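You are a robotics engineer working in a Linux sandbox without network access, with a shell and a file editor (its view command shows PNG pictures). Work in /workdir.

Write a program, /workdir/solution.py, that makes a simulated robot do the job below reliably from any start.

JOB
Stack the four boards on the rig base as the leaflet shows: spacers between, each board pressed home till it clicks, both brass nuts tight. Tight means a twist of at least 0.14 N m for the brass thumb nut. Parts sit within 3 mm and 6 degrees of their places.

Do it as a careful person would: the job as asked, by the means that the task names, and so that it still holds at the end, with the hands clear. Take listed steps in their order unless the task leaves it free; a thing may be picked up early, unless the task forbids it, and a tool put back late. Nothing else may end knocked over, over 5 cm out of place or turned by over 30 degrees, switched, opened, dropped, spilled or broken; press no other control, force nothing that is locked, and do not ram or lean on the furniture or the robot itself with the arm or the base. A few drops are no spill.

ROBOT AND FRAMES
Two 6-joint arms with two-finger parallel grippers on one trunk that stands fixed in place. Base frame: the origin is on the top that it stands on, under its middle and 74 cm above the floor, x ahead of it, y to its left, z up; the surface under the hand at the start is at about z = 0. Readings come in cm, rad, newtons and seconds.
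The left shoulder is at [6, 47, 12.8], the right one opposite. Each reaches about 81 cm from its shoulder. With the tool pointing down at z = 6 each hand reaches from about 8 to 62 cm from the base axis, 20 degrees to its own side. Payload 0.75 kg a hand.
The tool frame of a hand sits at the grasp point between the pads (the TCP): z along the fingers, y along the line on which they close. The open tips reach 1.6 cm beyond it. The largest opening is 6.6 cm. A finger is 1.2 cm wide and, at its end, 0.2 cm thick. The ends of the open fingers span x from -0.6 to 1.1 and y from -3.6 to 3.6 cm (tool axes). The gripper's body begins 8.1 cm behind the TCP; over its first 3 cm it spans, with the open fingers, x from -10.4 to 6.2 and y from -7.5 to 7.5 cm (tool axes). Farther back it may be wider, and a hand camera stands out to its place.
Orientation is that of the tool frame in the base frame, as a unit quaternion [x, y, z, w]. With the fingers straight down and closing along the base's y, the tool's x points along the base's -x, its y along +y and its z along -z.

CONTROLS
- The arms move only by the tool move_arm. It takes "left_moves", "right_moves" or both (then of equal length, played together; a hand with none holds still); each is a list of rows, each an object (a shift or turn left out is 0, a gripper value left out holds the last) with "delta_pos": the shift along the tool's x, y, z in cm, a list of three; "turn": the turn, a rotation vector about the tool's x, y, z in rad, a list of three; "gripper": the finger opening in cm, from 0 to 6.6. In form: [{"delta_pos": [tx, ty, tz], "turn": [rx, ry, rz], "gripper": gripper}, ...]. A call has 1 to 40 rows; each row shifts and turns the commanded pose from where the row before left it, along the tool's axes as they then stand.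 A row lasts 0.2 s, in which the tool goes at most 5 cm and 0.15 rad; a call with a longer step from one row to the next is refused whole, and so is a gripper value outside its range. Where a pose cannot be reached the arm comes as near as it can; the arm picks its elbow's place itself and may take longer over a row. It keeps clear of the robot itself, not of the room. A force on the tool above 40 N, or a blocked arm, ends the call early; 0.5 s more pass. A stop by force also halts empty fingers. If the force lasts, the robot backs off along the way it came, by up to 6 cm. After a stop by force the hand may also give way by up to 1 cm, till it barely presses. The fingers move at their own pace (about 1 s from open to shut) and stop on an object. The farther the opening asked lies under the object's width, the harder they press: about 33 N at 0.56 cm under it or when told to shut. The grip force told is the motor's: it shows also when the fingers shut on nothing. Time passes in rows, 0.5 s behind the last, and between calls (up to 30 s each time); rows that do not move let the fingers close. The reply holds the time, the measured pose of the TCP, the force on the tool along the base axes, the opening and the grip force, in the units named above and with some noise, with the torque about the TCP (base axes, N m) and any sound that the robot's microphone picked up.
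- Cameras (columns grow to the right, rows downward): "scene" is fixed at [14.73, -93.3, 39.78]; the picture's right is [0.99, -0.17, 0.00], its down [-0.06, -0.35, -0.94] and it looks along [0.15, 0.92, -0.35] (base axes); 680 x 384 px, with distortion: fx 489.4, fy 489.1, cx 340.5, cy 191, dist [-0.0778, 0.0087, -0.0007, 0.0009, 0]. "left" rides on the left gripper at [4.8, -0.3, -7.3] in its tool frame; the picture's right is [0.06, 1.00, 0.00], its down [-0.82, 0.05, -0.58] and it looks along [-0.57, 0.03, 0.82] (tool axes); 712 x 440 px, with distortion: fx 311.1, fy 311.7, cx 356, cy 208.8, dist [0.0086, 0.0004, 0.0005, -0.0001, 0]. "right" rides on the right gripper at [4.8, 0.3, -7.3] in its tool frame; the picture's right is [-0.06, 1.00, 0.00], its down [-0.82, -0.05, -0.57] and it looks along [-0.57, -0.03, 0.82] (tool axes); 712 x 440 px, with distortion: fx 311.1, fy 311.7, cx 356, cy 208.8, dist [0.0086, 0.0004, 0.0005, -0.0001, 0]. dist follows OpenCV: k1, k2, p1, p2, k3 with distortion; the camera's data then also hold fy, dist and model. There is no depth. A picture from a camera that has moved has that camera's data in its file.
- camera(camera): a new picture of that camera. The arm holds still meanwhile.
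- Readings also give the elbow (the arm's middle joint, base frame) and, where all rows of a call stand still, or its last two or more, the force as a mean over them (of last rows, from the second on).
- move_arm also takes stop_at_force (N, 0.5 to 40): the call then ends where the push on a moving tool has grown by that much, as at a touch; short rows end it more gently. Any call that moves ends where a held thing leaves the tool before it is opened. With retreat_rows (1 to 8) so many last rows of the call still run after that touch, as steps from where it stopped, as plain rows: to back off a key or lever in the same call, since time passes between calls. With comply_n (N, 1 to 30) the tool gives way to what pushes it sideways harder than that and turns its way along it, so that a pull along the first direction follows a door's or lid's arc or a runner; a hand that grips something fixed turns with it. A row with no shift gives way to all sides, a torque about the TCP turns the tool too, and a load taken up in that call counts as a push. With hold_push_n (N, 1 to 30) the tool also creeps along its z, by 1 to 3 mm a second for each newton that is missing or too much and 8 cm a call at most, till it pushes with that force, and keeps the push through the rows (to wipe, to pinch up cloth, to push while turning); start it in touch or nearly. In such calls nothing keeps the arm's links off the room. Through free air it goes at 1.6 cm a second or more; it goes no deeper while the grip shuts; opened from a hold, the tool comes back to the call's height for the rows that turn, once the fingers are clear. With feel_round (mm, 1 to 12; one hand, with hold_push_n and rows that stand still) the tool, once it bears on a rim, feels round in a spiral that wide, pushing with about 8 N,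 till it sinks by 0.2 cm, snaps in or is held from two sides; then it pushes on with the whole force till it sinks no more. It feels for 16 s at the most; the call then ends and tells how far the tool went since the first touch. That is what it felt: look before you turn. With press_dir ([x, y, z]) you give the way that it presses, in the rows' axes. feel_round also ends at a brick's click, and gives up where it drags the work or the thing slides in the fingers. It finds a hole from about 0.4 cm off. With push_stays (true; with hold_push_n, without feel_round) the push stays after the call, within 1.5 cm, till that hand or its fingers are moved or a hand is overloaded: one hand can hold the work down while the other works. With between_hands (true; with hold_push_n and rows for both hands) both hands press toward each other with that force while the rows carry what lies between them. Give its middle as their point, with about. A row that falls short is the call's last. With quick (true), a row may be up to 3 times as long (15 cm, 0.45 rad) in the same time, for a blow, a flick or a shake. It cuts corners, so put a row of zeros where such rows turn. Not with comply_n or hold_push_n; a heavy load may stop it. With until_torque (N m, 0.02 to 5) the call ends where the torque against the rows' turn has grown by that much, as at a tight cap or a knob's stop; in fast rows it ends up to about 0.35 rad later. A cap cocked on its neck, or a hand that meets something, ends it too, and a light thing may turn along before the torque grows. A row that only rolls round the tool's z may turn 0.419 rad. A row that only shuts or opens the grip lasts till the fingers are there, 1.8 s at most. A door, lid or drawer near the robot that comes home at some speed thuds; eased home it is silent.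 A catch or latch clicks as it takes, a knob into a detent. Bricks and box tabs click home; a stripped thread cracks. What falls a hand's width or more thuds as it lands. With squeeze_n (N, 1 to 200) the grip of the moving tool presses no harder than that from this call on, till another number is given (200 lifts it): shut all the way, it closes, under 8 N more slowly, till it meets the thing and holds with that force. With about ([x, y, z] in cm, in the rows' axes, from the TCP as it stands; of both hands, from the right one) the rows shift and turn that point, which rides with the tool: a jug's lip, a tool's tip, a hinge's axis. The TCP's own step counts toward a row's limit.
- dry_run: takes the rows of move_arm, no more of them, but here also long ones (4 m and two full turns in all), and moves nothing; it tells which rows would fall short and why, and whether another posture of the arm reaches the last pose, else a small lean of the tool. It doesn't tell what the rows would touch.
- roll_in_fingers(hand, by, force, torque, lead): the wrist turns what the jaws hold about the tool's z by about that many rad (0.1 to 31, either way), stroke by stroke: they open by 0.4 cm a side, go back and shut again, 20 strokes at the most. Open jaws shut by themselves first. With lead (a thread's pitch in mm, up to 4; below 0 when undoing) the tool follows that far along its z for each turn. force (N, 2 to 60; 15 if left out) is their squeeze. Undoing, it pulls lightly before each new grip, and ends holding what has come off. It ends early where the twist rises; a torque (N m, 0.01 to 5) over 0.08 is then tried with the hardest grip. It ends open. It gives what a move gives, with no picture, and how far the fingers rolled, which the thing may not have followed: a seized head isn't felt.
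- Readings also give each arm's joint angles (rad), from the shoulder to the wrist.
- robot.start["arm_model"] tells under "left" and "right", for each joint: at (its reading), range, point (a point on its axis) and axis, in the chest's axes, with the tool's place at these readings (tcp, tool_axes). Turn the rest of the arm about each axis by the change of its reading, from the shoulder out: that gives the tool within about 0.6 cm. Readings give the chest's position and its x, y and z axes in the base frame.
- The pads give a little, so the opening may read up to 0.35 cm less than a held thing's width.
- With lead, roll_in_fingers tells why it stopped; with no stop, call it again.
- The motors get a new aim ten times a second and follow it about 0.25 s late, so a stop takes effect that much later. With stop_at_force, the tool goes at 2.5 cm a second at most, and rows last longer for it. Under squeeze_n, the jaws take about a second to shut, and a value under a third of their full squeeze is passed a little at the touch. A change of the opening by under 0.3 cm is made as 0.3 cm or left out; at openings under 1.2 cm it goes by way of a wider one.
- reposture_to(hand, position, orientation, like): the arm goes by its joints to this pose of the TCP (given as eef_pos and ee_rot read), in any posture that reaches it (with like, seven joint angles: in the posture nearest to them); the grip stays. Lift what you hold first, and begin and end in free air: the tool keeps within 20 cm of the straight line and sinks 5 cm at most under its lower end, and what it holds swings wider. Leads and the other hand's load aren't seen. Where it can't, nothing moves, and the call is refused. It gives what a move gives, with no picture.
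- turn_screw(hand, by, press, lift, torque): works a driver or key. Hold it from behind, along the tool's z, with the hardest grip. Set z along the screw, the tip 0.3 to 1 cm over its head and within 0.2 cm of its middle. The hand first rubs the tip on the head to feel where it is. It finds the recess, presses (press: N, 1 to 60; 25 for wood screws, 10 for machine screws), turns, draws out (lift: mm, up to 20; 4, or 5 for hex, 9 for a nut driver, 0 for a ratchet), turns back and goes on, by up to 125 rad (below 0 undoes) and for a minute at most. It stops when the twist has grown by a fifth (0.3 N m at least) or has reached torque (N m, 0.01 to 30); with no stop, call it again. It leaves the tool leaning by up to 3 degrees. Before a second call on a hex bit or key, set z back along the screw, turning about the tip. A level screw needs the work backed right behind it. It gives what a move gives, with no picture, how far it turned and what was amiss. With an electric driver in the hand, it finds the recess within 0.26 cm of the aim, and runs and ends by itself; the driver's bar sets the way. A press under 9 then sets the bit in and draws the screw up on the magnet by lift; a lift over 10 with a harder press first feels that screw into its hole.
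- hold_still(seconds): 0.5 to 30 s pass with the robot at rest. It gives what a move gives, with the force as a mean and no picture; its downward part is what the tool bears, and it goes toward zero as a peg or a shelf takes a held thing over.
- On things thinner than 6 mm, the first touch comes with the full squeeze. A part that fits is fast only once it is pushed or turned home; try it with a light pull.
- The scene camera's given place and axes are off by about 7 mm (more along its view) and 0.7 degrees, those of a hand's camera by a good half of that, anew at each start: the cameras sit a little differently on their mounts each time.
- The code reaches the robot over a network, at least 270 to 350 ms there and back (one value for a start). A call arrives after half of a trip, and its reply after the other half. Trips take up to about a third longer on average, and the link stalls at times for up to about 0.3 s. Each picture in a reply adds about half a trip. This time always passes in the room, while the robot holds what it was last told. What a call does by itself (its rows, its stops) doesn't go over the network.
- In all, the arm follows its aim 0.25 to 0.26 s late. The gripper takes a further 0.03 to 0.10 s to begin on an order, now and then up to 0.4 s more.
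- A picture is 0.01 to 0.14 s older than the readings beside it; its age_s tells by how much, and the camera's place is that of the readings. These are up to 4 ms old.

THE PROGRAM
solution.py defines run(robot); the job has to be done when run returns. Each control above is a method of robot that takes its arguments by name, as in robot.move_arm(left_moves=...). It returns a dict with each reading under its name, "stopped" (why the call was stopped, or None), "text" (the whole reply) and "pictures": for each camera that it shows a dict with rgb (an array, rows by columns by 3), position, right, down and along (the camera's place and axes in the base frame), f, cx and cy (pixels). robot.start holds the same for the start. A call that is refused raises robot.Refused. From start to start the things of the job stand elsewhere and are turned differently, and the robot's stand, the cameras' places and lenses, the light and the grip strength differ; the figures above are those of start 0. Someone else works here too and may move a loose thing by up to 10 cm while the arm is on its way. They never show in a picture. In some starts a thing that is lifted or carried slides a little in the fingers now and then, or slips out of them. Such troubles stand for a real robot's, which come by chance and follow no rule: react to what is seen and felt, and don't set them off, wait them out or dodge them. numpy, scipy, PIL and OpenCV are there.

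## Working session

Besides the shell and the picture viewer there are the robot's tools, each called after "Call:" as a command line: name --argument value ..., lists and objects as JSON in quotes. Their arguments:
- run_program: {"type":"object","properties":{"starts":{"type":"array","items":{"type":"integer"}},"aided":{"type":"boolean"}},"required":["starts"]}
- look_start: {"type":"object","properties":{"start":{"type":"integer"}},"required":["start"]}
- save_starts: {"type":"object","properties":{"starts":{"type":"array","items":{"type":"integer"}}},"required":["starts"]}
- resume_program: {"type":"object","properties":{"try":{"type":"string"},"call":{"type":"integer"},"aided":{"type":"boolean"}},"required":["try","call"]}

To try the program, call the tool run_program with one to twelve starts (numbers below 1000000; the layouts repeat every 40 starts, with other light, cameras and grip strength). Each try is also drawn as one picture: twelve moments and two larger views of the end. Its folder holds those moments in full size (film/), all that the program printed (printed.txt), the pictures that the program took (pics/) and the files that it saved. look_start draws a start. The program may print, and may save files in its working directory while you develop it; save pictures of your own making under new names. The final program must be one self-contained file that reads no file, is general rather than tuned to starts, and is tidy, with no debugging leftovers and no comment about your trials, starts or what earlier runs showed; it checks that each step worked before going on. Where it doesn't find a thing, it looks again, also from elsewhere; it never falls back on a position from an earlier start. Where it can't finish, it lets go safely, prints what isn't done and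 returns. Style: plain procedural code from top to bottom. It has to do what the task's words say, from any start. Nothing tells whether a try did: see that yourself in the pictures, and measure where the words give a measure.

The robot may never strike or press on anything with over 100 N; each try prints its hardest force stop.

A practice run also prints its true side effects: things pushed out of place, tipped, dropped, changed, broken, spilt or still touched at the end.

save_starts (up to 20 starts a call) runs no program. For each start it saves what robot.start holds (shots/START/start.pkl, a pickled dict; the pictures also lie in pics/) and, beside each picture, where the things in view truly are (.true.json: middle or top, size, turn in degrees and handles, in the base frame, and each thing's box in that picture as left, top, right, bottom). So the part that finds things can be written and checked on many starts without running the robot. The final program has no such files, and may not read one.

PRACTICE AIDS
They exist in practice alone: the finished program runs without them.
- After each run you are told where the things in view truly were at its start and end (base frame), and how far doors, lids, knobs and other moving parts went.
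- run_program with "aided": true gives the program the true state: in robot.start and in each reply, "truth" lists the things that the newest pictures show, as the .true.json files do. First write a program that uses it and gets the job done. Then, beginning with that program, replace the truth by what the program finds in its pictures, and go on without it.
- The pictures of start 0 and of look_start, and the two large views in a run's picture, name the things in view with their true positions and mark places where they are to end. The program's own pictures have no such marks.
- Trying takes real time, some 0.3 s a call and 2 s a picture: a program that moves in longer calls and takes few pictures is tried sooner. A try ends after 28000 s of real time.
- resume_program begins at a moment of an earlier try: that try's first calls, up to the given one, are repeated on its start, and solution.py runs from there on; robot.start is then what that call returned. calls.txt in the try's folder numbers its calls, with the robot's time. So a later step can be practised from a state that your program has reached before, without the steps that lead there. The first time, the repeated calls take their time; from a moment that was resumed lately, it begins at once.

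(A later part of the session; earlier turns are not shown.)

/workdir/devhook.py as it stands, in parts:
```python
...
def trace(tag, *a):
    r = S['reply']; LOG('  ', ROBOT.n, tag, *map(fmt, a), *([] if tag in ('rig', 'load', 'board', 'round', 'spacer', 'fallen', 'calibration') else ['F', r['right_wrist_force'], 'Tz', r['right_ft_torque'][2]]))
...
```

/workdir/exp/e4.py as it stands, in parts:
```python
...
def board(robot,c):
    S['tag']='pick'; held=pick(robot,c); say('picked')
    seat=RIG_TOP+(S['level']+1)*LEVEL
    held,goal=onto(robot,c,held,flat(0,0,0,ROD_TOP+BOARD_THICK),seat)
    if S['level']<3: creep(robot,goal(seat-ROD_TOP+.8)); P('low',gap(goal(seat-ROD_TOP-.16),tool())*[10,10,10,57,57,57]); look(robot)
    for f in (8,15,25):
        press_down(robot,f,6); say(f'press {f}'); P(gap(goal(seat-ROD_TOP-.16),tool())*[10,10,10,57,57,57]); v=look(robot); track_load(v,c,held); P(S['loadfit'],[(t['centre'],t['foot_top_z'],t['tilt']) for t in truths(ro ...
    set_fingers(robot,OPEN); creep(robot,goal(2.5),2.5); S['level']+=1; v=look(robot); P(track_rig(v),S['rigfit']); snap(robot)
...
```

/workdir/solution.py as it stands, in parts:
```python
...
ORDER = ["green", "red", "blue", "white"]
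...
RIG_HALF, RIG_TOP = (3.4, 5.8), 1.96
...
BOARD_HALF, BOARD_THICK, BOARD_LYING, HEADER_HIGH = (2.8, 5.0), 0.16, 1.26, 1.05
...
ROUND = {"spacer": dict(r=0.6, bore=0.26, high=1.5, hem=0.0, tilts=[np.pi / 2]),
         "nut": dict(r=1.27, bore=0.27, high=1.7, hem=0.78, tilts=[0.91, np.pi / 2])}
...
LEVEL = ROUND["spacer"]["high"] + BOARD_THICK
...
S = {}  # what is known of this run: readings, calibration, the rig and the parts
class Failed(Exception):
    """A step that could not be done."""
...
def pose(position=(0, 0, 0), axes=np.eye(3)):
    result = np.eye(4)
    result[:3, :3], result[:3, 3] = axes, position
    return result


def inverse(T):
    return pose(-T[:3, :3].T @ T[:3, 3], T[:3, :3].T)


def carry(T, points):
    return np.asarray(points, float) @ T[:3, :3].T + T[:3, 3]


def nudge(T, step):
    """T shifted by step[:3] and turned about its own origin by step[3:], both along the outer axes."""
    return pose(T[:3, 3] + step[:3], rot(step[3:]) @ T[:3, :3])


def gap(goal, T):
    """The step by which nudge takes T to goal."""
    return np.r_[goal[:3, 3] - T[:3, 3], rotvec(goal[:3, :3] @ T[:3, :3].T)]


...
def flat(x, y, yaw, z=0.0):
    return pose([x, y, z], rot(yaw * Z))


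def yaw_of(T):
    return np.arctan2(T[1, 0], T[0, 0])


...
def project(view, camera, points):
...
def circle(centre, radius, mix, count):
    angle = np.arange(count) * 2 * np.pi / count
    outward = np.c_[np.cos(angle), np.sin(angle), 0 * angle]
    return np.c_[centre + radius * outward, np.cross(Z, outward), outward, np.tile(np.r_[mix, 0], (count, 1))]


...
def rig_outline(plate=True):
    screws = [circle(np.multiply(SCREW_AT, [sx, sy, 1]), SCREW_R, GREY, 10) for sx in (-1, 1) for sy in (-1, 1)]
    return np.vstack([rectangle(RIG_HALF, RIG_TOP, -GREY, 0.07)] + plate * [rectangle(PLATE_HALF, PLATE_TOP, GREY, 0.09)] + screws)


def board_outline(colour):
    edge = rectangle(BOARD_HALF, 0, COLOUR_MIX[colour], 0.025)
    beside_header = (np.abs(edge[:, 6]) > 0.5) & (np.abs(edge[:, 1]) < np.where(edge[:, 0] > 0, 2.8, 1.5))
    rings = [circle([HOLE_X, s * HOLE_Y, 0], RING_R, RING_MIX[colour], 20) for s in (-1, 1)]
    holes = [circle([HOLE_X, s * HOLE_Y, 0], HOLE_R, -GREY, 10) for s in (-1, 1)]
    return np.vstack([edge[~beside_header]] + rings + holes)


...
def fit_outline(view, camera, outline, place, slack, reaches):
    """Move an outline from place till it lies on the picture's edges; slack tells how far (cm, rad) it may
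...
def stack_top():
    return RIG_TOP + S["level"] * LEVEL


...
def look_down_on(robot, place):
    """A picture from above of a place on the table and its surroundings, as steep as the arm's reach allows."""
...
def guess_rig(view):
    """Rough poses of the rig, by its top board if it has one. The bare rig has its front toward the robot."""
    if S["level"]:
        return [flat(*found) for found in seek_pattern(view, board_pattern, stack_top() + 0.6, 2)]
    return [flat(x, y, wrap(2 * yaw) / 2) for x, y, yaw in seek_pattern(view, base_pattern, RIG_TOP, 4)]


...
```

Call:
run_program --starts '[2,4,19,35,25,32,8,6,7,10,12,13]' --aided true

```text
start 2: the program crashed; ended at 0 s after 0 calls; force stops 0; side effects: none; picture: runs/023_start2/film.png
truly, at the start (base frame, cm): nylon spacer middle [24.0, -14.7, 0.8], turned -81.0 degrees; nylon spacer middle [28.7, -31.6, 0.8], turned -103.0 degrees; nylon spacer middle [25.3, -11.4, 0.8], turned -74.0 degrees; nylon spacer middle [20.9, -33.0, 0.8], turned -113.0 degrees; nylon spacer middle [37.9, -10.4, 0.8], turned -63.0 degrees; nylon spacer middle [16.4, -27.5, 0.8], turned -91.0 degrees; nylon spacer middle [18.1, -11.4, 0.8], turned -66.0 degrees; nylon spacer middle [17.5, -42.5, 0.8], turned 17.0 degrees; green rig board middle [46.6, -40.4, 1.1], turned -90.0 degrees; red rig board middle [33.5, -2.8, 1.1], turned -94.0 degrees; blue rig board middle [37.1, -37.3, 1.1], turned -59.0 degrees; white rig board middle [45.0, -6.4, 1.1], turned 110.0 degrees; brass thumb nut middle [20.9, -19.1, 0.9], turned 61.0 degrees; brass thumb nut middle [22.5, -24.2, 0.9], turned -100.0 degrees; red tray middle [28.3, 11.4, 1.3], turned -90.0 degrees; thumb nut middle [28.0, 21.8, 11.4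], turned -90.0 degrees
truly, at the end (base frame, cm): nylon spacer middle [24.0, -14.7, 0.8], turned -81.0 degrees; nylon spacer middle [28.7, -31.6, 0.8], turned -103.0 degrees; nylon spacer middle [25.3, -11.4, 0.8], turned -74.0 degrees; nylon spacer middle [20.9, -33.0, 0.8], turned -113.0 degrees; nylon spacer middle [37.9, -10.4, 0.8], turned -63.0 degrees; nylon spacer middle [16.4, -27.5, 0.8], turned -91.0 degrees; nylon spacer middle [18.1, -11.4, 0.8], turned -66.0 degrees; nylon spacer middle [17.5, -42.5, 0.8], turned 17.0 degrees; green rig board middle [46.6, -40.4, 1.1], turned -90.0 degrees; red rig board middle [33.5, -2.8, 1.1], turned -94.0 degrees; blue rig board middle [37.1, -37.3, 1.1], turned -59.0 degrees; white rig board middle [45.0, -6.4, 1.1], turned 110.0 degrees; brass thumb nut middle [20.9, -19.1, 0.9], turned 61.0 degrees; brass thumb nut middle [22.5, -24.2, 0.9], turned -100.0 degrees; red tray middle [28.3, 11.4, 1.3], turned -90.0 degrees; thumb nut middle [28.0, 21.8, 11.4], turned -90.0 degrees
Traceback (most recent call last):
  File "solution.py", line 1291, in <module>
    for _n in ('calibrate', 'survey', 'pick', 'hover', 'put_on', 'is_in_place', 'stand_up', 'next_part', 'locate_rig', 'tighten'): tagged(_n)
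                                                                                                                                   ~~~~~~^^^^
  File "solution.py", line 1283, in tagged
    f = globals()[name]
        ~~~~~~~~~^^^^^^
KeyError: 'locate_rig'

start 4: the program crashed; ended at 0 s after 0 calls; force stops 0; side effects: none; picture: runs/023_start4/film.png
truly, at the start (base frame, cm): nylon spacer middle [21.6, -20.3, 0.8], turned -58.0 degrees; nylon spacer middle [29.7, -41.2, 0.8], turned -119.0 degrees; nylon spacer middle [27.5, -19.4, 0.8], turned -74.0 degrees; nylon spacer middle [26.5, -36.5, 0.8], turned -71.0 degrees; nylon spacer middle [24.2, -12.3, 0.8], turned -93.0 degrees; nylon spacer middle [37.9, -50.5, 0.8], turned -113.0 degrees; nylon spacer middle [38.0, 0.5, 0.8], turned 108.0 degrees; nylon spacer middle [29.1, -48.1, 0.8], turned 179.0 degrees; green rig board middle [45.9, -43.7, 1.1], turned -97.0 degrees; red rig board middle [35.0, -10.4, 1.1], turned -106.0 degrees; blue rig board middle [36.0, -41.8, 1.1], turned -86.0 degrees; white rig board middle [46.5, -13.7, 1.1], turned -95.0 degrees; brass thumb nut middle [27.4, -25.2, 0.9], turned -106.0 degrees; brass thumb nut middle [22.6, -25.3, 0.9], turned -77.0 degrees; thumb nut middle [28.0, 31.2, 11.4], turned -90.0 degrees; card stand middle [27.0, 39.0, 2.2], turned -90.0 degrees
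truly, at the end (base frame, cm): nylon spacer middle [21.6, -20.3, 0.8], turned -58.0 degrees; nylon spacer middle [29.7, -41.2, 0.8], turned -119.0 degrees; nylon spacer middle [27.5, -19.4, 0.8], turned -74.0 degrees; nylon spacer middle [26.5, -36.5, 0.8], turned -71.0 degrees; nylon spacer middle [24.2, -12.3, 0.8], turned -93.0 degrees; nylon spacer middle [37.9, -50.5, 0.8], turned -113.0 degrees; nylon spacer middle [38.0, 0.5, 0.8], turned 108.0 degrees; nylon spacer middle [29.1, -48.1, 0.8], turned 179.0 degrees; green rig board middle [45.9, -43.7, 1.1], turned -97.0 degrees; red rig board middle [35.0, -10.4, 1.1], turned -106.0 degrees; blue rig board middle [36.0, -41.8, 1.1], turned -86.0 degrees; white rig board middle [46.5, -13.7, 1.1], turned -95.0 degrees; brass thumb nut middle [27.4, -25.2, 0.9], turned -106.0 degrees; brass thumb nut middle [22.6, -25.3, 0.9], turned -77.0 degrees; thumb nut middle [28.0, 31.2, 11.4], turned -90.0 degrees; card stand middle [27.0, 39.0, 2.2], turned -90.0 degrees
Traceback (most recent call last):
  File "solution.py", line 1291, in <module>
    for _n in ('calibrate', 'survey', 'pick', 'hover', 'put_on', 'is_in_place', 'stand_up', 'next_part', 'locate_rig', 'tighten'): tagged(_n)
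                                                                                                                                   ~~~~~~^^^^
  File "solution.py", line 1283, in tagged
    f = globals()[name]
        ~~~~~~~~~^^^^^^
KeyError: 'locate_rig'

start 19: the program crashed; ended at 0 s after 0 calls; force stops 0; side effects: none; picture: runs/023_start19/film.png
truly, at the start (base frame, cm): nylon spacer middle [27.8, -11.2, 0.8], turned -114.0 degrees; nylon spacer middle [17.4, -16.7, 0.8], turned 83.0 degrees; nylon spacer middle [16.5, -6.1, 0.8], turned -78.0 degrees; nylon spacer middle [34.1, -22.1, 0.8], turned -97.0 degrees; nylon spacer middle [22.7, 3.7, 0.8], turned -57.0 degrees; nylon spacer middle [23.1, -28.1, 0.8], turned -66.0 degrees; nylon spacer middle [20.0, -0.6, 0.8], turned -52.0 degrees; nylon spacer middle [24.9, -36.1, 0.8], turned 76.0 degrees; green rig board middle [42.1, -26.7, 1.1], turned -91.0 degrees; red rig board middle [32.9, 4.9, 1.1], turned -86.0 degrees; blue rig board middle [33.8, -31.4, 1.1], turned -79.0 degrees; white rig board middle [41.1, 4.6, 1.1], turned -89.0 degrees; brass thumb nut middle [23.1, -14.5, 0.9], turned -114.0 degrees; brass thumb nut middle [18.4, -11.7, 0.9], turned 1.0 degrees; rig base middle [35.5, -12.0, 4.8], turned -90.0 degrees; black cartridge middle [27.0, -57.6, 0.9], turned -84.0 degrees
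truly, at the end (base frame, cm): nylon spacer middle [27.8, -11.2, 0.8], turned -114.0 degrees; nylon spacer middle [17.4, -16.7, 0.8], turned 83.0 degrees; nylon spacer middle [16.5, -6.1, 0.8], turned -78.0 degrees; nylon spacer middle [34.1, -22.1, 0.8], turned -97.0 degrees; nylon spacer middle [22.7, 3.7, 0.8], turned -57.0 degrees; nylon spacer middle [23.1, -28.1, 0.8], turned -66.0 degrees; nylon spacer middle [20.0, -0.6, 0.8], turned -52.0 degrees; nylon spacer middle [24.9, -36.1, 0.8], turned 76.0 degrees; green rig board middle [42.1, -26.7, 1.1], turned -91.0 degrees; red rig board middle [32.9, 4.9, 1.1], turned -86.0 degrees; blue rig board middle [33.8, -31.4, 1.1], turned -79.0 degrees; white rig board middle [41.1, 4.6, 1.1], turned -89.0 degrees; brass thumb nut middle [23.1, -14.5, 0.9], turned -114.0 degrees; brass thumb nut middle [18.4, -11.7, 0.9], turned 1.0 degrees; rig base middle [35.5, -12.0, 4.8], turned -90.0 degrees; black cartridge middle [27.0, -57.6, 0.9], turned -84.0 degrees
Traceback (most recent call last):
  File "solution.py", line 1291, in <module>
    for _n in ('calibrate', 'survey', 'pick', 'hover', 'put_on', 'is_in_place', 'stand_up', 'next_part', 'locate_rig', 'tighten'): tagged(_n)
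                                                                                                                                   ~~~~~~^^^^
  File "solution.py", line 1283, in tagged
    f = globals()[name]
        ~~~~~~~~~^^^^^^
KeyError: 'locate_rig'

start 35: the program crashed; ended at 0 s after 0 calls; force stops 0; side effects: none; picture: runs/023_start35/film.png
truly, at the start (base frame, cm): nylon spacer middle [26.6, -22.5, 0.8], turned -83.0 degrees; nylon spacer middle [25.0, -26.0, 0.8], turned -108.0 degrees; nylon spacer middle [24.2, -9.8, 0.8], turned -119.0 degrees; nylon spacer middle [26.8, -30.7, 0.8], turned -115.0 degrees; nylon spacer middle [16.6, -9.2, 0.8], turned -60.0 degrees; nylon spacer middle [26.2, -38.9, 0.8], turned -158.0 degrees; nylon spacer middle [22.0, 0.4, 0.8], turned -92.0 degrees; nylon spacer middle [17.1, -36.5, 0.8], turned -85.0 degrees; green rig board middle [43.9, -39.4, 1.1], turned -142.0 degrees; red rig board middle [35.0, -7.2, 1.1], turned -114.0 degrees; blue rig board middle [32.5, -38.3, 1.1], turned -92.0 degrees; white rig board middle [45.3, -16.8, 1.1], turned -91.0 degrees; brass thumb nut middle [27.1, -18.7, 0.9], turned -96.0 degrees; brass thumb nut middle [19.8, -26.2, 0.9], turned 83.0 degrees; thumb nut middle [28.0, 36.2, 11.4], turned -90.0 degrees; cage lid middle [28.0, 29.0, 11.5], turned -90.0 degrees
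truly, at the end (base frame, cm): nylon spacer middle [26.6, -22.5, 0.8], turned -83.0 degrees; nylon spacer middle [25.0, -26.0, 0.8], turned -108.0 degrees; nylon spacer middle [24.2, -9.8, 0.8], turned -119.0 degrees; nylon spacer middle [26.8, -30.7, 0.8], turned -115.0 degrees; nylon spacer middle [16.6, -9.2, 0.8], turned -60.0 degrees; nylon spacer middle [26.2, -38.9, 0.8], turned -158.0 degrees; nylon spacer middle [22.0, 0.4, 0.8], turned -92.0 degrees; nylon spacer middle [17.1, -36.5, 0.8], turned -85.0 degrees; green rig board middle [43.9, -39.4, 1.1], turned -142.0 degrees; red rig board middle [35.0, -7.2, 1.1], turned -114.0 degrees; blue rig board middle [32.5, -38.3, 1.1], turned -92.0 degrees; white rig board middle [45.3, -16.8, 1.1], turned -91.0 degrees; brass thumb nut middle [27.1, -18.7, 0.9], turned -96.0 degrees; brass thumb nut middle [19.8, -26.2, 0.9], turned 83.0 degrees; thumb nut middle [28.0, 36.2, 11.4], turned -90.0 degrees; cage lid middle [28.0, 29.0, 11.5], turned -90.0 degrees
Traceback (most recent call last):
  File "solution.py", line 1291, in <module>
    for _n in ('calibrate', 'survey', 'pick', 'hover', 'put_on', 'is_in_place', 'stand_up', 'next_part', 'locate_rig', 'tighten'): tagged(_n)
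                                                                                                                                   ~~~~~~^^^^
  File "solution.py", line 1283, in tagged
    f = globals()[name]
        ~~~~~~~~~^^^^^^
KeyError: 'locate_rig'

start 25: the program crashed; ended at 0 s after 0 calls; force stops 0; side effects: none; picture: runs/023_start25/film.png
truly, at the start (base frame, cm): nylon spacer middle [27.8, -6.6, 0.8], turned -56.0 degrees; nylon spacer middle [20.9, -20.0, 0.8], turned -74.0 degrees; nylon spacer middle [19.1, -9.0, 0.8], turned 101.0 degrees; nylon spacer middle [21.6, -26.7, 0.8], turned -103.0 degrees; nylon spacer middle [39.0, -0.4, 0.8], turned -58.0 degrees; nylon spacer middle [25.8, -28.7, 0.8], turned -97.0 degrees; nylon spacer middle [23.6, 3.5, 0.8], turned -80.0 degrees; nylon spacer middle [31.6, -37.0, 0.8], turned -78.0 degrees; green rig board middle [41.0, -27.9, 1.1], turned -89.0 degrees; red rig board middle [32.3, 8.5, 1.1], turned -97.0 degrees; blue rig board middle [32.4, -26.7, 1.1], turned 101.0 degrees; white rig board middle [43.5, 7.8, 1.1], turned -84.0 degrees; brass thumb nut middle [25.7, -10.1, 0.9], turned -87.0 degrees; brass thumb nut middle [22.9, -15.5, 0.9], turned -106.0 degrees; black cartridge middle [27.0, -57.6, 0.9], turned -84.0 degrees; red tray middle [28.3, 21.4, 1.3], turned -90.0 degrees
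truly, at the end (base frame, cm): nylon spacer middle [27.8, -6.6, 0.8], turned -56.0 degrees; nylon spacer middle [20.9, -20.0, 0.8], turned -74.0 degrees; nylon spacer middle [19.1, -9.0, 0.8], turned 101.0 degrees; nylon spacer middle [21.6, -26.7, 0.8], turned -103.0 degrees; nylon spacer middle [39.0, -0.4, 0.8], turned -58.0 degrees; nylon spacer middle [25.8, -28.7, 0.8], turned -97.0 degrees; nylon spacer middle [23.6, 3.5, 0.8], turned -80.0 degrees; nylon spacer middle [31.6, -37.0, 0.8], turned -78.0 degrees; green rig board middle [41.0, -27.9, 1.1], turned -89.0 degrees; red rig board middle [32.3, 8.5, 1.1], turned -97.0 degrees; blue rig board middle [32.4, -26.7, 1.1], turned 101.0 degrees; white rig board middle [43.5, 7.8, 1.1], turned -84.0 degrees; brass thumb nut middle [25.7, -10.1, 0.9], turned -87.0 degrees; brass thumb nut middle [22.9, -15.5, 0.9], turned -106.0 degrees; black cartridge middle [27.0, -57.6, 0.9], turned -84.0 degrees; red tray middle [28.3, 21.4, 1.3], turned -90.0 degrees
Traceback (most recent call last):
  File "solution.py", line 1291, in <module>
    for _n in ('calibrate', 'survey', 'pick', 'hover', 'put_on', 'is_in_place', 'stand_up', 'next_part', 'locate_rig', 'tighten'): tagged(_n)
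                                                                                                                                   ~~~~~~^^^^
  File "solution.py", line 1283, in tagged
    f = globals()[name]
        ~~~~~~~~~^^^^^^
KeyError: 'locate_rig'

start 32: the program crashed; ended at 0 s after 0 calls; force stops 0; side effects: none; picture: runs/023_start32/film.png
truly, at the start (base frame, cm): nylon spacer middle [23.7, -7.3, 0.8], turned -120.0 degrees; nylon spacer middle [19.7, -15.5, 0.8], turned -75.0 degrees; nylon spacer middle [11.5, -15.8, 0.8], turned 136.0 degrees; nylon spacer middle [19.6, -26.4, 0.8], turned -114.0 degrees; nylon spacer middle [15.1, -2.3, 0.8], turned -59.0 degrees; nylon spacer middle [9.1, -31.5, 0.8], turned 154.0 degrees; nylon spacer middle [13.7, 0.8, 0.8], turned -120.0 degrees; nylon spacer middle [16.8, -40.6, 0.8], turned -79.0 degrees; green rig board middle [41.2, -36.1, 1.1], turned -122.0 degrees; red rig board middle [27.6, 2.0, 1.1], turned -86.0 degrees; blue rig board middle [30.3, -38.1, 1.1], turned -91.0 degrees; white rig board middle [40.9, 1.3, 1.1], turned -69.0 degrees; brass thumb nut middle [15.7, -16.8, 0.9], turned 162.0 degrees; brass thumb nut middle [17.1, -10.8, 0.9], turned -83.0 degrees; rig base middle [30.5, -17.0, 4.8], turned -90.0 degrees; red tray middle [23.3, 16.4, 1.3], turned -90.0 degrees
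truly, at the end (base frame, cm): nylon spacer middle [23.7, -7.3, 0.8], turned -120.0 degrees; nylon spacer middle [19.7, -15.5, 0.8], turned -75.0 degrees; nylon spacer middle [11.5, -15.8, 0.8], turned 136.0 degrees; nylon spacer middle [19.6, -26.4, 0.8], turned -114.0 degrees; nylon spacer middle [15.1, -2.3, 0.8], turned -59.0 degrees; nylon spacer middle [9.1, -31.5, 0.8], turned 154.0 degrees; nylon spacer middle [13.7, 0.8, 0.8], turned -120.0 degrees; nylon spacer middle [16.8, -40.6, 0.8], turned -79.0 degrees; green rig board middle [41.2, -36.1, 1.1], turned -122.0 degrees; red rig board middle [27.6, 2.0, 1.1], turned -86.0 degrees; blue rig board middle [30.3, -38.1, 1.1], turned -91.0 degrees; white rig board middle [40.9, 1.3, 1.1], turned -69.0 degrees; brass thumb nut middle [15.7, -16.8, 0.9], turned 162.0 degrees; brass thumb nut middle [17.1, -10.8, 0.9], turned -83.0 degrees; rig base middle [30.5, -17.0, 4.8], turned -90.0 degrees; red tray middle [23.3, 16.4, 1.3], turned -90.0 degrees
Traceback (most recent call last):
  File "solution.py", line 1291, in <module>
    for _n in ('calibrate', 'survey', 'pick', 'hover', 'put_on', 'is_in_place', 'stand_up', 'next_part', 'locate_rig', 'tighten'): tagged(_n)
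                                                                                                                                   ~~~~~~^^^^
  File "solution.py", line 1283, in tagged
    f = globals()[name]
        ~~~~~~~~~^^^^^^
KeyError: 'locate_rig'

start 8: the program crashed; ended at 0 s after 0 calls; force stops 0; side effects: none; picture: runs/023_start8/film.png
truly, at the start (base frame, cm): nylon spacer middle [24.5, -22.5, 0.8], turned -121.0 degrees; nylon spacer middle [29.0, -42.3, 0.8], turned -101.0 degrees; nylon spacer middle [26.8, -7.2, 0.8], turned -128.0 degrees; green rig board middle [45.8, -34.1, 1.1], turned -89.0 degrees; red rig board middle [32.6, -11.1, 1.1], turned -97.0 degrees; blue rig board middle [35.7, -42.1, 1.1], turned -90.0 degrees; white rig board middle [46.8, -16.0, 1.1], turned -85.0 degrees; brass thumb nut middle [25.9, -26.6, 0.9], turned -74.0 degrees; brass thumb nut middle [21.4, -28.2, 0.9], turned 152.0 degrees; thumb nut middle [28.0, 31.2, 11.4], turned -90.0 degrees; card stand middle [27.0, 39.0, 2.2], turned -90.0 degrees; cage lid middle [28.0, 24.0, 11.5], turned -90.0 degrees; rig base middle [35.5, -27.0, 4.8], turned -90.0 degrees; card cage middle [28.0, 24.0, 5.8], turned -90.0 degrees; thumb nut middle [28.0, 16.8, 11.4], turned -90.0 degrees; leaflet middle [64.0, 24.0, 13.3], turned -90.0 degrees
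truly, at the end (base frame, cm): nylon spacer middle [24.5, -22.5, 0.8], turned -121.0 degrees; nylon spacer middle [29.0, -42.3, 0.8], turned -101.0 degrees; nylon spacer middle [26.8, -7.2, 0.8], turned -128.0 degrees; green rig board middle [45.8, -34.1, 1.1], turned -89.0 degrees; red rig board middle [32.6, -11.1, 1.1], turned -97.0 degrees; blue rig board middle [35.7, -42.1, 1.1], turned -90.0 degrees; white rig board middle [46.8, -16.0, 1.1], turned -85.0 degrees; brass thumb nut middle [25.9, -26.6, 0.9], turned -74.0 degrees; brass thumb nut middle [21.4, -28.2, 0.9], turned 152.0 degrees; thumb nut middle [28.0, 31.2, 11.4], turned -90.0 degrees; card stand middle [27.0, 39.0, 2.2], turned -90.0 degrees; cage lid middle [28.0, 24.0, 11.5], turned -90.0 degrees; rig base middle [35.5, -27.0, 4.8], turned -90.0 degrees; card cage middle [28.0, 24.0, 5.8], turned -90.0 degrees; thumb nut middle [28.0, 16.8, 11.4], turned -90.0 degrees; leaflet middle [64.0, 24.0, 13.3], turned -90.0 degrees
Traceback (most recent call last):
  File "solution.py", line 1291, in <module>
    for _n in ('calibrate', 'survey', 'pick', 'hover', 'put_on', 'is_in_place', 'stand_up', 'next_part', 'locate_rig', 'tighten'): tagged(_n)
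                                                                                                                                   ~~~~~~^^^^
  File "solution.py", line 1283, in tagged
    f = globals()[name]
        ~~~~~~~~~^^^^^^
KeyError: 'locate_rig'

start 6: the program crashed; ended at 0 s after 0 calls; force stops 0; side effects: none; picture: runs/023_start6/film.png
truly, at the start (base frame, cm): nylon spacer middle [18.7, -18.7, 0.8], turned -65.0 degrees; nylon spacer middle [22.2, -30.9, 0.8], turned -102.0 degrees; nylon spacer middle [25.5, -8.4, 0.8], turned -99.0 degrees; nylon spacer middle [19.3, -29.8, 0.8], turned -108.0 degrees; nylon spacer middle [18.5, -11.5, 0.8], turned -23.0 degrees; nylon spacer middle [25.8, -30.4, 0.8], turned -114.0 degrees; nylon spacer middle [35.6, -11.2, 0.8], turned -96.0 degrees; nylon spacer middle [37.6, -46.3, 0.8], turned -71.0 degrees; green rig board middle [44.9, -40.6, 1.1], turned -82.0 degrees; red rig board middle [33.1, -2.1, 1.1], turned -99.0 degrees; blue rig board middle [34.3, -38.3, 1.1], turned -108.0 degrees; white rig board middle [46.3, -11.4, 1.1], turned -84.0 degrees; brass thumb nut middle [25.3, -19.4, 0.9], turned 161.0 degrees; brass thumb nut middle [24.5, -25.5, 0.9], turned -95.0 degrees; red tray middle [28.3, 11.4, 1.3], turned -90.0 degrees; thumb nut middle [28.0, 21.8, 11.4], turned -90.0 degrees
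truly, at the end (base frame, cm): nylon spacer middle [18.7, -18.7, 0.8], turned -65.0 degrees; nylon spacer middle [22.2, -30.9, 0.8], turned -102.0 degrees; nylon spacer middle [25.5, -8.4, 0.8], turned -99.0 degrees; nylon spacer middle [19.3, -29.8, 0.8], turned -108.0 degrees; nylon spacer middle [18.5, -11.5, 0.8], turned -23.0 degrees; nylon spacer middle [25.8, -30.4, 0.8], turned -114.0 degrees; nylon spacer middle [35.6, -11.2, 0.8], turned -96.0 degrees; nylon spacer middle [37.6, -46.3, 0.8], turned -71.0 degrees; green rig board middle [44.9, -40.6, 1.1], turned -82.0 degrees; red rig board middle [33.1, -2.1, 1.1], turned -99.0 degrees; blue rig board middle [34.3, -38.3, 1.1], turned -108.0 degrees; white rig board middle [46.3, -11.4, 1.1], turned -84.0 degrees; brass thumb nut middle [25.3, -19.4, 0.9], turned 161.0 degrees; brass thumb nut middle [24.5, -25.5, 0.9], turned -95.0 degrees; red tray middle [28.3, 11.4, 1.3], turned -90.0 degrees; thumb nut middle [28.0, 21.8, 11.4], turned -90.0 degrees
Traceback (most recent call last):
  File "solution.py", line 1291, in <module>
    for _n in ('calibrate', 'survey', 'pick', 'hover', 'put_on', 'is_in_place', 'stand_up', 'next_part', 'locate_rig', 'tighten'): tagged(_n)
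                                                                                                                                   ~~~~~~^^^^
  File "solution.py", line 1283, in tagged
    f = globals()[name]
        ~~~~~~~~~^^^^^^
KeyError: 'locate_rig'

start 7: the program crashed; ended at 0 s after 0 calls; force stops 0; side effects: none; picture: runs/023_start7/film.png
truly, at the start (base frame, cm): nylon spacer middle [21.6, -28.9, 0.8], turned -111.0 degrees; green rig board middle [36.8, -32.2, 1.1], turned -88.0 degrees; red rig board middle [28.6, -1.7, 1.1], turned -100.0 degrees; blue rig board middle [28.4, -32.0, 1.1], turned -87.0 degrees; white rig board middle [36.7, 3.8, 1.1], turned -88.0 degrees; brass thumb nut middle [19.4, -12.9, 0.9], turned -66.0 degrees; brass thumb nut middle [17.9, -21.5, 0.9], turned -89.0 degrees; thumb nut middle [23.0, 41.2, 11.4], turned -90.0 degrees; processor card middle [23.0, 38.2, 6.6], turned -90.0 degrees; cage lid middle [23.0, 34.0, 11.5], turned -90.0 degrees; new card middle [23.0, 35.4, 6.6], turned -90.0 degrees; program card middle [23.0, 32.6, 6.6], turned -90.0 degrees; leaflet middle [59.0, 34.0, 13.3], turned -90.0 degrees; card stand middle [22.0, 49.0, 2.2], turned -90.0 degrees; card cage middle [23.0, 34.0, 5.8], turned -90.0 degrees; serial card middle [23.0, 29.8, 6.6], turned -90.0 degrees
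truly, at the end (base frame, cm): nylon spacer middle [21.6, -28.9, 0.8], turned -111.0 degrees; green rig board middle [36.8, -32.2, 1.1], turned -88.0 degrees; red rig board middle [28.6, -1.7, 1.1], turned -100.0 degrees; blue rig board middle [28.4, -32.0, 1.1], turned -87.0 degrees; white rig board middle [36.7, 3.8, 1.1], turned -88.0 degrees; brass thumb nut middle [19.4, -12.9, 0.9], turned -66.0 degrees; brass thumb nut middle [17.9, -21.5, 0.9], turned -89.0 degrees; thumb nut middle [23.0, 41.2, 11.4], turned -90.0 degrees; processor card middle [23.0, 38.2, 6.6], turned -90.0 degrees; cage lid middle [23.0, 34.0, 11.5], turned -90.0 degrees; new card middle [23.0, 35.4, 6.6], turned -90.0 degrees; program card middle [23.0, 32.6, 6.6], turned -90.0 degrees; leaflet middle [59.0, 34.0, 13.3], turned -90.0 degrees; card stand middle [22.0, 49.0, 2.2], turned -90.0 degrees; card cage middle [23.0, 34.0, 5.8], turned -90.0 degrees; serial card middle [23.0, 29.8, 6.6], turned -90.0 degrees
Traceback (most recent call last):
  File "solution.py", line 1291, in <module>
    for _n in ('calibrate', 'survey', 'pick', 'hover', 'put_on', 'is_in_place', 'stand_up', 'next_part', 'locate_rig', 'tighten'): tagged(_n)
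                                                                                                                                   ~~~~~~^^^^
  File "solution.py", line 1283, in tagged
    f = globals()[name]
        ~~~~~~~~~^^^^^^
KeyError: 'locate_rig'

start 10: the program crashed; ended at 0 s after 0 calls; force stops 0; side effects: none; picture: runs/023_start10/film.png
truly, at the start (base frame, cm): nylon spacer middle [21.6, -19.0, 0.8], turned -91.0 degrees; nylon spacer middle [26.1, -26.7, 0.8], turned -92.0 degrees; nylon spacer middle [22.2, -9.7, 0.8], turned -75.0 degrees; nylon spacer middle [27.6, -32.7, 0.8], turned -108.0 degrees; nylon spacer middle [13.7, -14.3, 0.8], turned -80.0 degrees; nylon spacer middle [30.2, -45.1, 0.8], turned -111.0 degrees; nylon spacer middle [15.7, -3.6, 0.8], turned -55.0 degrees; nylon spacer middle [24.3, -39.0, 0.8], turned -99.0 degrees; green rig board middle [44.6, -37.5, 1.1], turned -93.0 degrees; red rig board middle [32.1, -5.6, 1.1], turned -94.0 degrees; blue rig board middle [36.2, -37.5, 1.1], turned -78.0 degrees; white rig board middle [42.6, -4.9, 1.1], turned -104.0 degrees; brass thumb nut middle [21.7, -26.5, 0.9], turned -112.0 degrees; brass thumb nut middle [25.2, -21.7, 0.9], turned -76.0 degrees; thumb nut middle [28.0, 36.2, 11.4], turned -90.0 degrees; cage lid middle [28.0, 29.0, 11.5], turned -90.0 degrees
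truly, at the end (base frame, cm): nylon spacer middle [21.6, -19.0, 0.8], turned -91.0 degrees; nylon spacer middle [26.1, -26.7, 0.8], turned -92.0 degrees; nylon spacer middle [22.2, -9.7, 0.8], turned -75.0 degrees; nylon spacer middle [27.6, -32.7, 0.8], turned -108.0 degrees; nylon spacer middle [13.7, -14.3, 0.8], turned -80.0 degrees; nylon spacer middle [30.2, -45.1, 0.8], turned -111.0 degrees; nylon spacer middle [15.7, -3.6, 0.8], turned -55.0 degrees; nylon spacer middle [24.3, -39.0, 0.8], turned -99.0 degrees; green rig board middle [44.6, -37.5, 1.1], turned -93.0 degrees; red rig board middle [32.1, -5.6, 1.1], turned -94.0 degrees; blue rig board middle [36.2, -37.5, 1.1], turned -78.0 degrees; white rig board middle [42.6, -4.9, 1.1], turned -104.0 degrees; brass thumb nut middle [21.7, -26.5, 0.9], turned -112.0 degrees; brass thumb nut middle [25.2, -21.7, 0.9], turned -76.0 degrees; thumb nut middle [28.0, 36.2, 11.4], turned -90.0 degrees; cage lid middle [28.0, 29.0, 11.5], turned -90.0 degrees
Traceback (most recent call last):
  File "solution.py", line 1291, in <module>
    for _n in ('calibrate', 'survey', 'pick', 'hover', 'put_on', 'is_in_place', 'stand_up', 'next_part', 'locate_rig', 'tighten'): tagged(_n)
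                                                                                                                                   ~~~~~~^^^^
  File "solution.py", line 1283, in tagged
    f = globals()[name]
        ~~~~~~~~~^^^^^^
KeyError: 'locate_rig'

start 12: the program crashed; ended at 0 s after 0 calls; force stops 0; side effects: none; picture: runs/023_start12/film.png
truly, at the start (base frame, cm): nylon spacer middle [28.4, -12.1, 0.8], turned -102.0 degrees; nylon spacer middle [21.4, -32.7, 0.8], turned -94.0 degrees; nylon spacer middle [26.6, -18.4, 0.8], turned -94.0 degrees; nylon spacer middle [25.7, -22.2, 0.8], turned -121.0 degrees; nylon spacer middle [19.4, -14.6, 0.8], turned -107.0 degrees; nylon spacer middle [26.2, -39.4, 0.8], turned 81.0 degrees; nylon spacer middle [16.9, -2.7, 0.8], turned -62.0 degrees; nylon spacer middle [35.3, -48.5, 0.8], turned 166.0 degrees; green rig board middle [43.6, -42.4, 1.1], turned -85.0 degrees; red rig board middle [33.6, -7.6, 1.1], turned -90.0 degrees; blue rig board middle [33.6, -36.9, 1.1], turned -93.0 degrees; white rig board middle [41.5, -2.8, 1.1], turned -83.0 degrees; brass thumb nut middle [21.9, -19.2, 0.9], turned -103.0 degrees; brass thumb nut middle [21.4, -23.8, 0.9], turned -108.0 degrees; thumb nut middle [28.0, 36.2, 11.4], turned -90.0 degrees; card stand middle [27.0, 44.0, 2.2], turned -90.0 degrees
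truly, at the end (base frame, cm): nylon spacer middle [28.4, -12.1, 0.8], turned -102.0 degrees; nylon spacer middle [21.4, -32.7, 0.8], turned -94.0 degrees; nylon spacer middle [26.6, -18.4, 0.8], turned -94.0 degrees; nylon spacer middle [25.7, -22.2, 0.8], turned -121.0 degrees; nylon spacer middle [19.4, -14.6, 0.8], turned -107.0 degrees; nylon spacer middle [26.2, -39.4, 0.8], turned 81.0 degrees; nylon spacer middle [16.9, -2.7, 0.8], turned -62.0 degrees; nylon spacer middle [35.3, -48.5, 0.8], turned 166.0 degrees; green rig board middle [43.6, -42.4, 1.1], turned -85.0 degrees; red rig board middle [33.6, -7.6, 1.1], turned -90.0 degrees; blue rig board middle [33.6, -36.9, 1.1], turned -93.0 degrees; white rig board middle [41.5, -2.8, 1.1], turned -83.0 degrees; brass thumb nut middle [21.9, -19.2, 0.9], turned -103.0 degrees; brass thumb nut middle [21.4, -23.8, 0.9], turned -108.0 degrees; thumb nut middle [28.0, 36.2, 11.4], turned -90.0 degrees; card stand middle [27.0, 44.0, 2.2], turned -90.0 degrees
Traceback (most recent call last):
  File "solution.py", line 1291, in <module>
    for _n in ('calibrate', 'survey', 'pick', 'hover', 'put_on', 'is_in_place', 'stand_up', 'next_part', 'locate_rig', 'tighten'): tagged(_n)
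                                                                                                                                   ~~~~~~^^^^
  File "solution.py", line 1283, in tagged
    f = globals()[name]
        ~~~~~~~~~^^^^^^
KeyError: 'locate_rig'

start 13: the program crashed; ended at 0 s after 0 calls; force stops 0; side effects: none; picture: runs/023_start13/film.png
truly, at the start (base frame, cm): nylon spacer middle [21.3, -11.9, 0.8], turned -28.0 degrees; nylon spacer middle [19.2, -27.2, 0.8], turned -64.0 degrees; nylon spacer middle [20.8, -15.8, 0.8], turned -109.0 degrees; nylon spacer middle [26.3, -33.2, 0.8], turned -69.0 degrees; nylon spacer middle [14.9, -17.5, 0.8], turned -121.0 degrees; nylon spacer middle [22.0, -40.9, 0.8], turned -70.0 degrees; nylon spacer middle [36.4, 3.0, 0.8], turned -99.0 degrees; nylon spacer middle [23.5, -46.0, 0.8], turned 130.0 degrees; green rig board middle [42.8, -38.7, 1.1], turned -69.0 degrees; red rig board middle [31.6, -7.1, 1.1], turned -96.0 degrees; blue rig board middle [32.0, -39.4, 1.1], turned -93.0 degrees; white rig board middle [42.4, -3.9, 1.1], turned -83.0 degrees; brass thumb nut middle [27.0, -16.8, 0.9], turned -95.0 degrees; brass thumb nut middle [24.0, -21.4, 0.9], turned -130.0 degrees; red tray middle [28.3, 11.4, 1.3], turned -90.0 degrees; thumb nut middle [28.0, 21.8, 11.4], turned -90.0 degrees
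truly, at the end (base frame, cm): nylon spacer middle [21.3, -11.9, 0.8], turned -28.0 degrees; nylon spacer middle [19.2, -27.2, 0.8], turned -64.0 degrees; nylon spacer middle [20.8, -15.8, 0.8], turned -109.0 degrees; nylon spacer middle [26.3, -33.2, 0.8], turned -69.0 degrees; nylon spacer middle [14.9, -17.5, 0.8], turned -121.0 degrees; nylon spacer middle [22.0, -40.9, 0.8], turned -70.0 degrees; nylon spacer middle [36.4, 3.0, 0.8], turned -99.0 degrees; nylon spacer middle [23.5, -46.0, 0.8], turned 130.0 degrees; green rig board middle [42.8, -38.7, 1.1], turned -69.0 degrees; red rig board middle [31.6, -7.1, 1.1], turned -96.0 degrees; blue rig board middle [32.0, -39.4, 1.1], turned -93.0 degrees; white rig board middle [42.4, -3.9, 1.1], turned -83.0 degrees; brass thumb nut middle [27.0, -16.8, 0.9], turned -95.0 degrees; brass thumb nut middle [24.0, -21.4, 0.9], turned -130.0 degrees; red tray middle [28.3, 11.4, 1.3], turned -90.0 degrees; thumb nut middle [28.0, 21.8, 11.4], turned -90.0 degrees
Traceback (most recent call last):
  File "solution.py", line 1291, in <module>
    for _n in ('calibrate', 'survey', 'pick', 'hover', 'put_on', 'is_in_place', 'stand_up', 'next_part', 'locate_rig', 'tighten'): tagged(_n)
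                                                                                                                                   ~~~~~~^^^^
  File "solution.py", line 1283, in tagged
    f = globals()[name]
        ~~~~~~~~~^^^^^^
KeyError: 'locate_rig'
```

```bash
cd /workdir; head -c 400 src/f_run.py; cat >> src/e_job.py <<'EOF'


# ---------------------------------------------------------------- the rig and the load, seen together

def hide(view, corners):
    cv2.fillConvexPoly(view["clear"], cv2.convexHull(project(view, view["camera"], corners).astype(np.int32)), 0)


def box(half, low, high):
    return np.array([[x * half[0], y * half[1], z] for x in (-1, 1) for y in (-1, 1) for z in (low, high)])


def refit_rig(view, guess, held):
    """Fits of the rig near a guess, by those of its edges that neither the stack nor the load hides."""
    view = dict(view, clear=view["clear"].copy())
    if S["level"]:
        hide(view, carry(guess, box(np.add(BOARD_HALF, 0.1), RIG_TOP + LEVEL - 0.3, stack_top() + 0.5)))
    if S["load"]:
        size = ROUND.get(S["load"])
        hull = box([size["r"]] * 2, 0, size["high"]) if size else box(np.add(BOARD_HALF, 0.15), -1.2, HEADER_HIGH)
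        hide(view, carry(view["tool"] @ held, hull))
    fits = [fit_outline(view, view["camera"], rig_outline(plate), guess, [0.5, 0.5, 0.1, 0, 0, 0.06], reaches)
            for plate in (True, False) for reaches in ((4, 3, 2, 2), (14, 9, 6, 4, 3, 2, 2))]
    trace("rig", [(round(float(f[1]), 2), f[2]) for f in fits], gap(max(fits, key=lambda fit: fit[2])[0], S["rig"]))
    return [fit for fit in fits if fit[1] > 0.6 and fit[2] > 35 or fit[1] > 0.8 and fit[2] > 20]


def track_rig(view, held=None, guesses=()):
    """Fit the rig anew, for it is light and shifts. Tells whether it was seen."""
    fits = [fit for guess in [S["rig"], *guesses] for fit in refit_rig(view, guess, held)]
    if fits:
        place = max(fits, key=lambda fit: fit[2])[0]
        S["rig"] = flat(*place[:2, 3], yaw_of(place))
    return bool(fits)


def locate_rig(robot):
    """With an empty hand, find the rig again, also if it has been moved: by its dark base or its top board."""
    for shift in [(0, 0, 0), (-5, 8, 0), (-5, -8, 0), (5, 8, 0), (5, -8, 0)]:
        view = look_down_on(robot, carry(S["rig"], stack_top() * Z) + shift)
        if track_rig(view, None, guess_rig(view)):
            return
    raise Failed("the rig base was not found again")


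def held_outline(kind, eye):
    """The edges of a spacer or nut that show between the fingers to a camera at eye."""
    size = ROUND[kind]
    rim, hem = (circle(z * Z, size["r"], np.zeros(3), 48) for z in (size["high"], size["hem"]))
    facing = rim[:, 6:8] @ eye[:2] / np.linalg.norm(eye[:2])
    bore = circle(size["high"] * Z, size["bore"], np.zeros(3), 12)
    return np.vstack([rim[np.abs(facing) > 0.55], hem[facing > 0.55], bore[:12 * (kind == "nut")]])


def track_load(view, held):
    """Fit the held part anew, for it may slide in the fingers. Gives its pose in the tool's frame, and whether it was seen."""
    camera, kind = inverse(view["tool"]) @ view["camera"], S["load"]
    if kind in ORDER:
        guesses = [nudge(held, np.r_[0, 0, sink, 0, tilt, 0]) for sink in (0, 0.5) for tilt in (0, -0.13, 0.13, -0.26, 0.26)]
        fits = [fit_outline(view, camera, board_outline(kind), guess, [0.5, 0.1, 0.3, 0.04, 0.1, 0.04], reaches)
                for guess in guesses for reaches in ((4, 3, 2, 2), (12, 8, 5, 3, 2, 2))]
    else:
        outline = held_outline(kind, carry(inverse(held), camera[:3, 3]))
        fits = [fit_outline(view, camera, outline, pose(shift * X) @ held, [0.3, 0.1, 0.05, 0.01, 0.03, 0], (4, 3, 2, 2))
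                for shift in np.arange(-0.6, 0.61, 0.15)]
    place, share, count, _ = max(fits, key=lambda fit: fit[2])
    trace("load", share, count, gap(place, held))
    return (place, True) if share > 0.45 else (held, False)
EOF
cat > names.py <<'EOF'
"""report global names that are used but not defined, and top-level names that are never used"""
import sys,symtable,builtins,ast
src=open(sys.argv[1]).read(); top=symtable.symtable(src,'s','exec')
defined={s.get_name() for s in top.get_symbols() if s.is_assigned() or s.is_imported() or s.is_namespace()}
used=set()
def walk(t):
    for s in t.get_symbols():
        if s.is_referenced() and (s.is_global() or t is top): used.add(s.get_name())
        if s.is_declared_global() and s.is_assigned(): defined.add(s.get_name())
    for c in t.get_children(): walk(c)
walk(top)
print('undefined:',sorted(used-defined-set(dir(builtins))),'unused:',sorted(defined-used))
EOF
cat > mk.sh <<'EOF'
#!/bin/bash
# mk.sh exp.py : build solution.py = src + dev hooks + experiment
cd /workdir; cat src/*.py devhook.py $1 > solution.py; python3 names.py solution.py; python3 -c "import runpy;runpy.run_path('solution.py')"
mkdir -p tmp/hist; cat src/*.py > tmp/hist/$(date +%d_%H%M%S).py
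EOF
./mk.sh exp/none.py; rm -rf runs/023_*
```

```text
# ---------------------------------------------------------------- onto the rods

def rod_place(rod, height):
    return S["rig"] @ flat(HOLE_X, rod * HOLE_Y, 0, height)


def hand_for(held, rod, height):
    """The hand pose that puts its load on a rod (0: on both), with the load's underside at this height."""
    place = rod_place(rod, height) if rod else lifted(S["rig"], height + BOARD_THICK)undefined: [] unused: ['copy', 'own', 'restore', 'time']
```

Call:
run_program --starts '[2,19]' --aided true

```text
start 2: the program ran to its end; ended at 1069 s after 535 calls; force stops 0; side effects: none; picture: runs/024_start2/film.png
truly, at the start (base frame, cm): nylon spacer middle [24.0, -14.7, 0.8], turned -81.0 degrees; nylon spacer middle [28.7, -31.6, 0.8], turned -103.0 degrees; nylon spacer middle [25.3, -11.4, 0.8], turned -74.0 degrees; nylon spacer middle [20.9, -33.0, 0.8], turned -113.0 degrees; nylon spacer middle [37.9, -10.4, 0.8], turned -63.0 degrees; nylon spacer middle [16.4, -27.5, 0.8], turned -91.0 degrees; nylon spacer middle [18.1, -11.4, 0.8], turned -66.0 degrees; nylon spacer middle [17.5, -42.5, 0.8], turned 17.0 degrees; green rig board middle [46.6, -40.4, 1.1], turned -90.0 degrees; red rig board middle [33.5, -2.8, 1.1], turned -94.0 degrees; blue rig board middle [37.1, -37.3, 1.1], turned -59.0 degrees; white rig board middle [45.0, -6.4, 1.1], turned 110.0 degrees; brass thumb nut middle [20.9, -19.1, 0.9], turned 61.0 degrees; brass thumb nut middle [22.5, -24.2, 0.9], turned -100.0 degrees; red tray middle [28.3, 11.4, 1.3], turned -90.0 degrees; thumb nut middle [28.0, 21.8, 11.4], turned -90.0 degrees
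truly, at the end (base frame, cm): nylon spacer middle [34.9, -17.7, 4.3], turned -156.0 degrees; nylon spacer middle [34.8, -26.2, 4.3], turned -128.0 degrees; nylon spacer middle [34.8, -26.2, 6.0], turned -156.0 degrees; nylon spacer middle [34.8, -26.1, 2.6], turned 26.0 degrees; nylon spacer middle [34.8, -26.1, 7.7], turned -138.0 degrees; green rig board middle [35.5, -21.9, 3.5], turned -91.0 degrees; red rig board middle [35.5, -21.9, 5.2], turned -91.0 degrees; blue rig board middle [35.5, -21.9, 6.9], turned -91.0 degrees; white rig board middle [35.5, -21.9, 8.6], turned -91.0 degrees; brass thumb nut middle [34.9, -17.7, 9.5], turned 0.0 degrees; brass thumb nut middle [34.8, -26.1, 9.5], turned -154.0 degrees; thumb nut middle [28.0, 36.2, 11.4], turned -90.0 degrees; cage lid middle [28.0, 29.0, 11.5], turned -90.0 degrees; card stand middle [27.0, 44.0, 2.2], turned -90.0 degrees; thumb nut middle [28.0, 21.8, 11.4], turned -90.0 degrees; card cage middle [28.0, 29.0, 5.8], turned -90.0 degrees
The four boards are stacked and clicked home, and both nuts are tight.

start 19: the program ran to its end; ended at 497 s after 271 calls; force stops 3, the hardest at 61 N; side effects: stack video is still touched; stack spacer does not stay where it was left; stack processor does not stay where it was left; stack spacer does not stay where it was left; stack spacer does not stay where it was left; picture: runs/024_start19/film.png
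truly, at the start (base frame, cm): nylon spacer middle [27.8, -11.2, 0.8], turned -114.0 degrees; nylon spacer middle [17.4, -16.7, 0.8], turned 83.0 degrees; nylon spacer middle [16.5, -6.1, 0.8], turned -78.0 degrees; nylon spacer middle [34.1, -22.1, 0.8], turned -97.0 degrees; nylon spacer middle [22.7, 3.7, 0.8], turned -57.0 degrees; nylon spacer middle [23.1, -28.1, 0.8], turned -66.0 degrees; nylon spacer middle [20.0, -0.6, 0.8], turned -52.0 degrees; nylon spacer middle [24.9, -36.1, 0.8], turned 76.0 degrees; green rig board middle [42.1, -26.7, 1.1], turned -91.0 degrees; red rig board middle [32.9, 4.9, 1.1], turned -86.0 degrees; blue rig board middle [33.8, -31.4, 1.1], turned -79.0 degrees; white rig board middle [41.1, 4.6, 1.1], turned -89.0 degrees; brass thumb nut middle [23.1, -14.5, 0.9], turned -114.0 degrees; brass thumb nut middle [18.4, -11.7, 0.9], turned 1.0 degrees; rig base middle [35.5, -12.0, 4.8], turned -90.0 degrees; black cartridge middle [27.0, -57.6, 0.9], turned -84.0 degrees
truly, at the end (base frame, cm): nylon spacer middle [19.9, -34.6, 21.7], turned 156.0 degrees; nylon spacer middle [17.2, -17.4, 0.8], turned 83.0 degrees; nylon spacer middle [16.5, -6.1, 0.8], turned -78.0 degrees; nylon spacer middle [19.8, -34.7, 18.3], turned 91.0 degrees; nylon spacer middle [19.8, -34.6, 20.0], turned 141.0 degrees; nylon spacer middle [28.2, -34.5, 21.8], turned 121.0 degrees; nylon spacer middle [28.2, -34.5, 20.1], turned 141.0 degrees; nylon spacer middle [28.3, -34.6, 18.4], turned -46.0 degrees; green rig board middle [24.1, -35.2, 19.3], turned -180.0 degrees; red rig board middle [24.1, -35.2, 21.0], turned -180.0 degrees; blue rig board middle [24.1, -35.1, 22.7], turned -180.0 degrees; white rig board middle [41.1, 4.6,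 1.1], turned -89.0 degrees; brass thumb nut middle [23.1, -14.5, 0.9], turned -114.0 degrees; brass thumb nut middle [18.4, -11.7, 0.9], turned 1.0 degrees; rig base middle [24.1, -35.2, 20.6], turned -180.0 degrees; cage lid middle [28.0, 39.0, 11.5], turned -90.0 degrees
Stopped, because the arm was stopped on its way. Not done: spacer on the right rod, spacer on the left rod, white board, nut on the right rod, nut on the left rod
```

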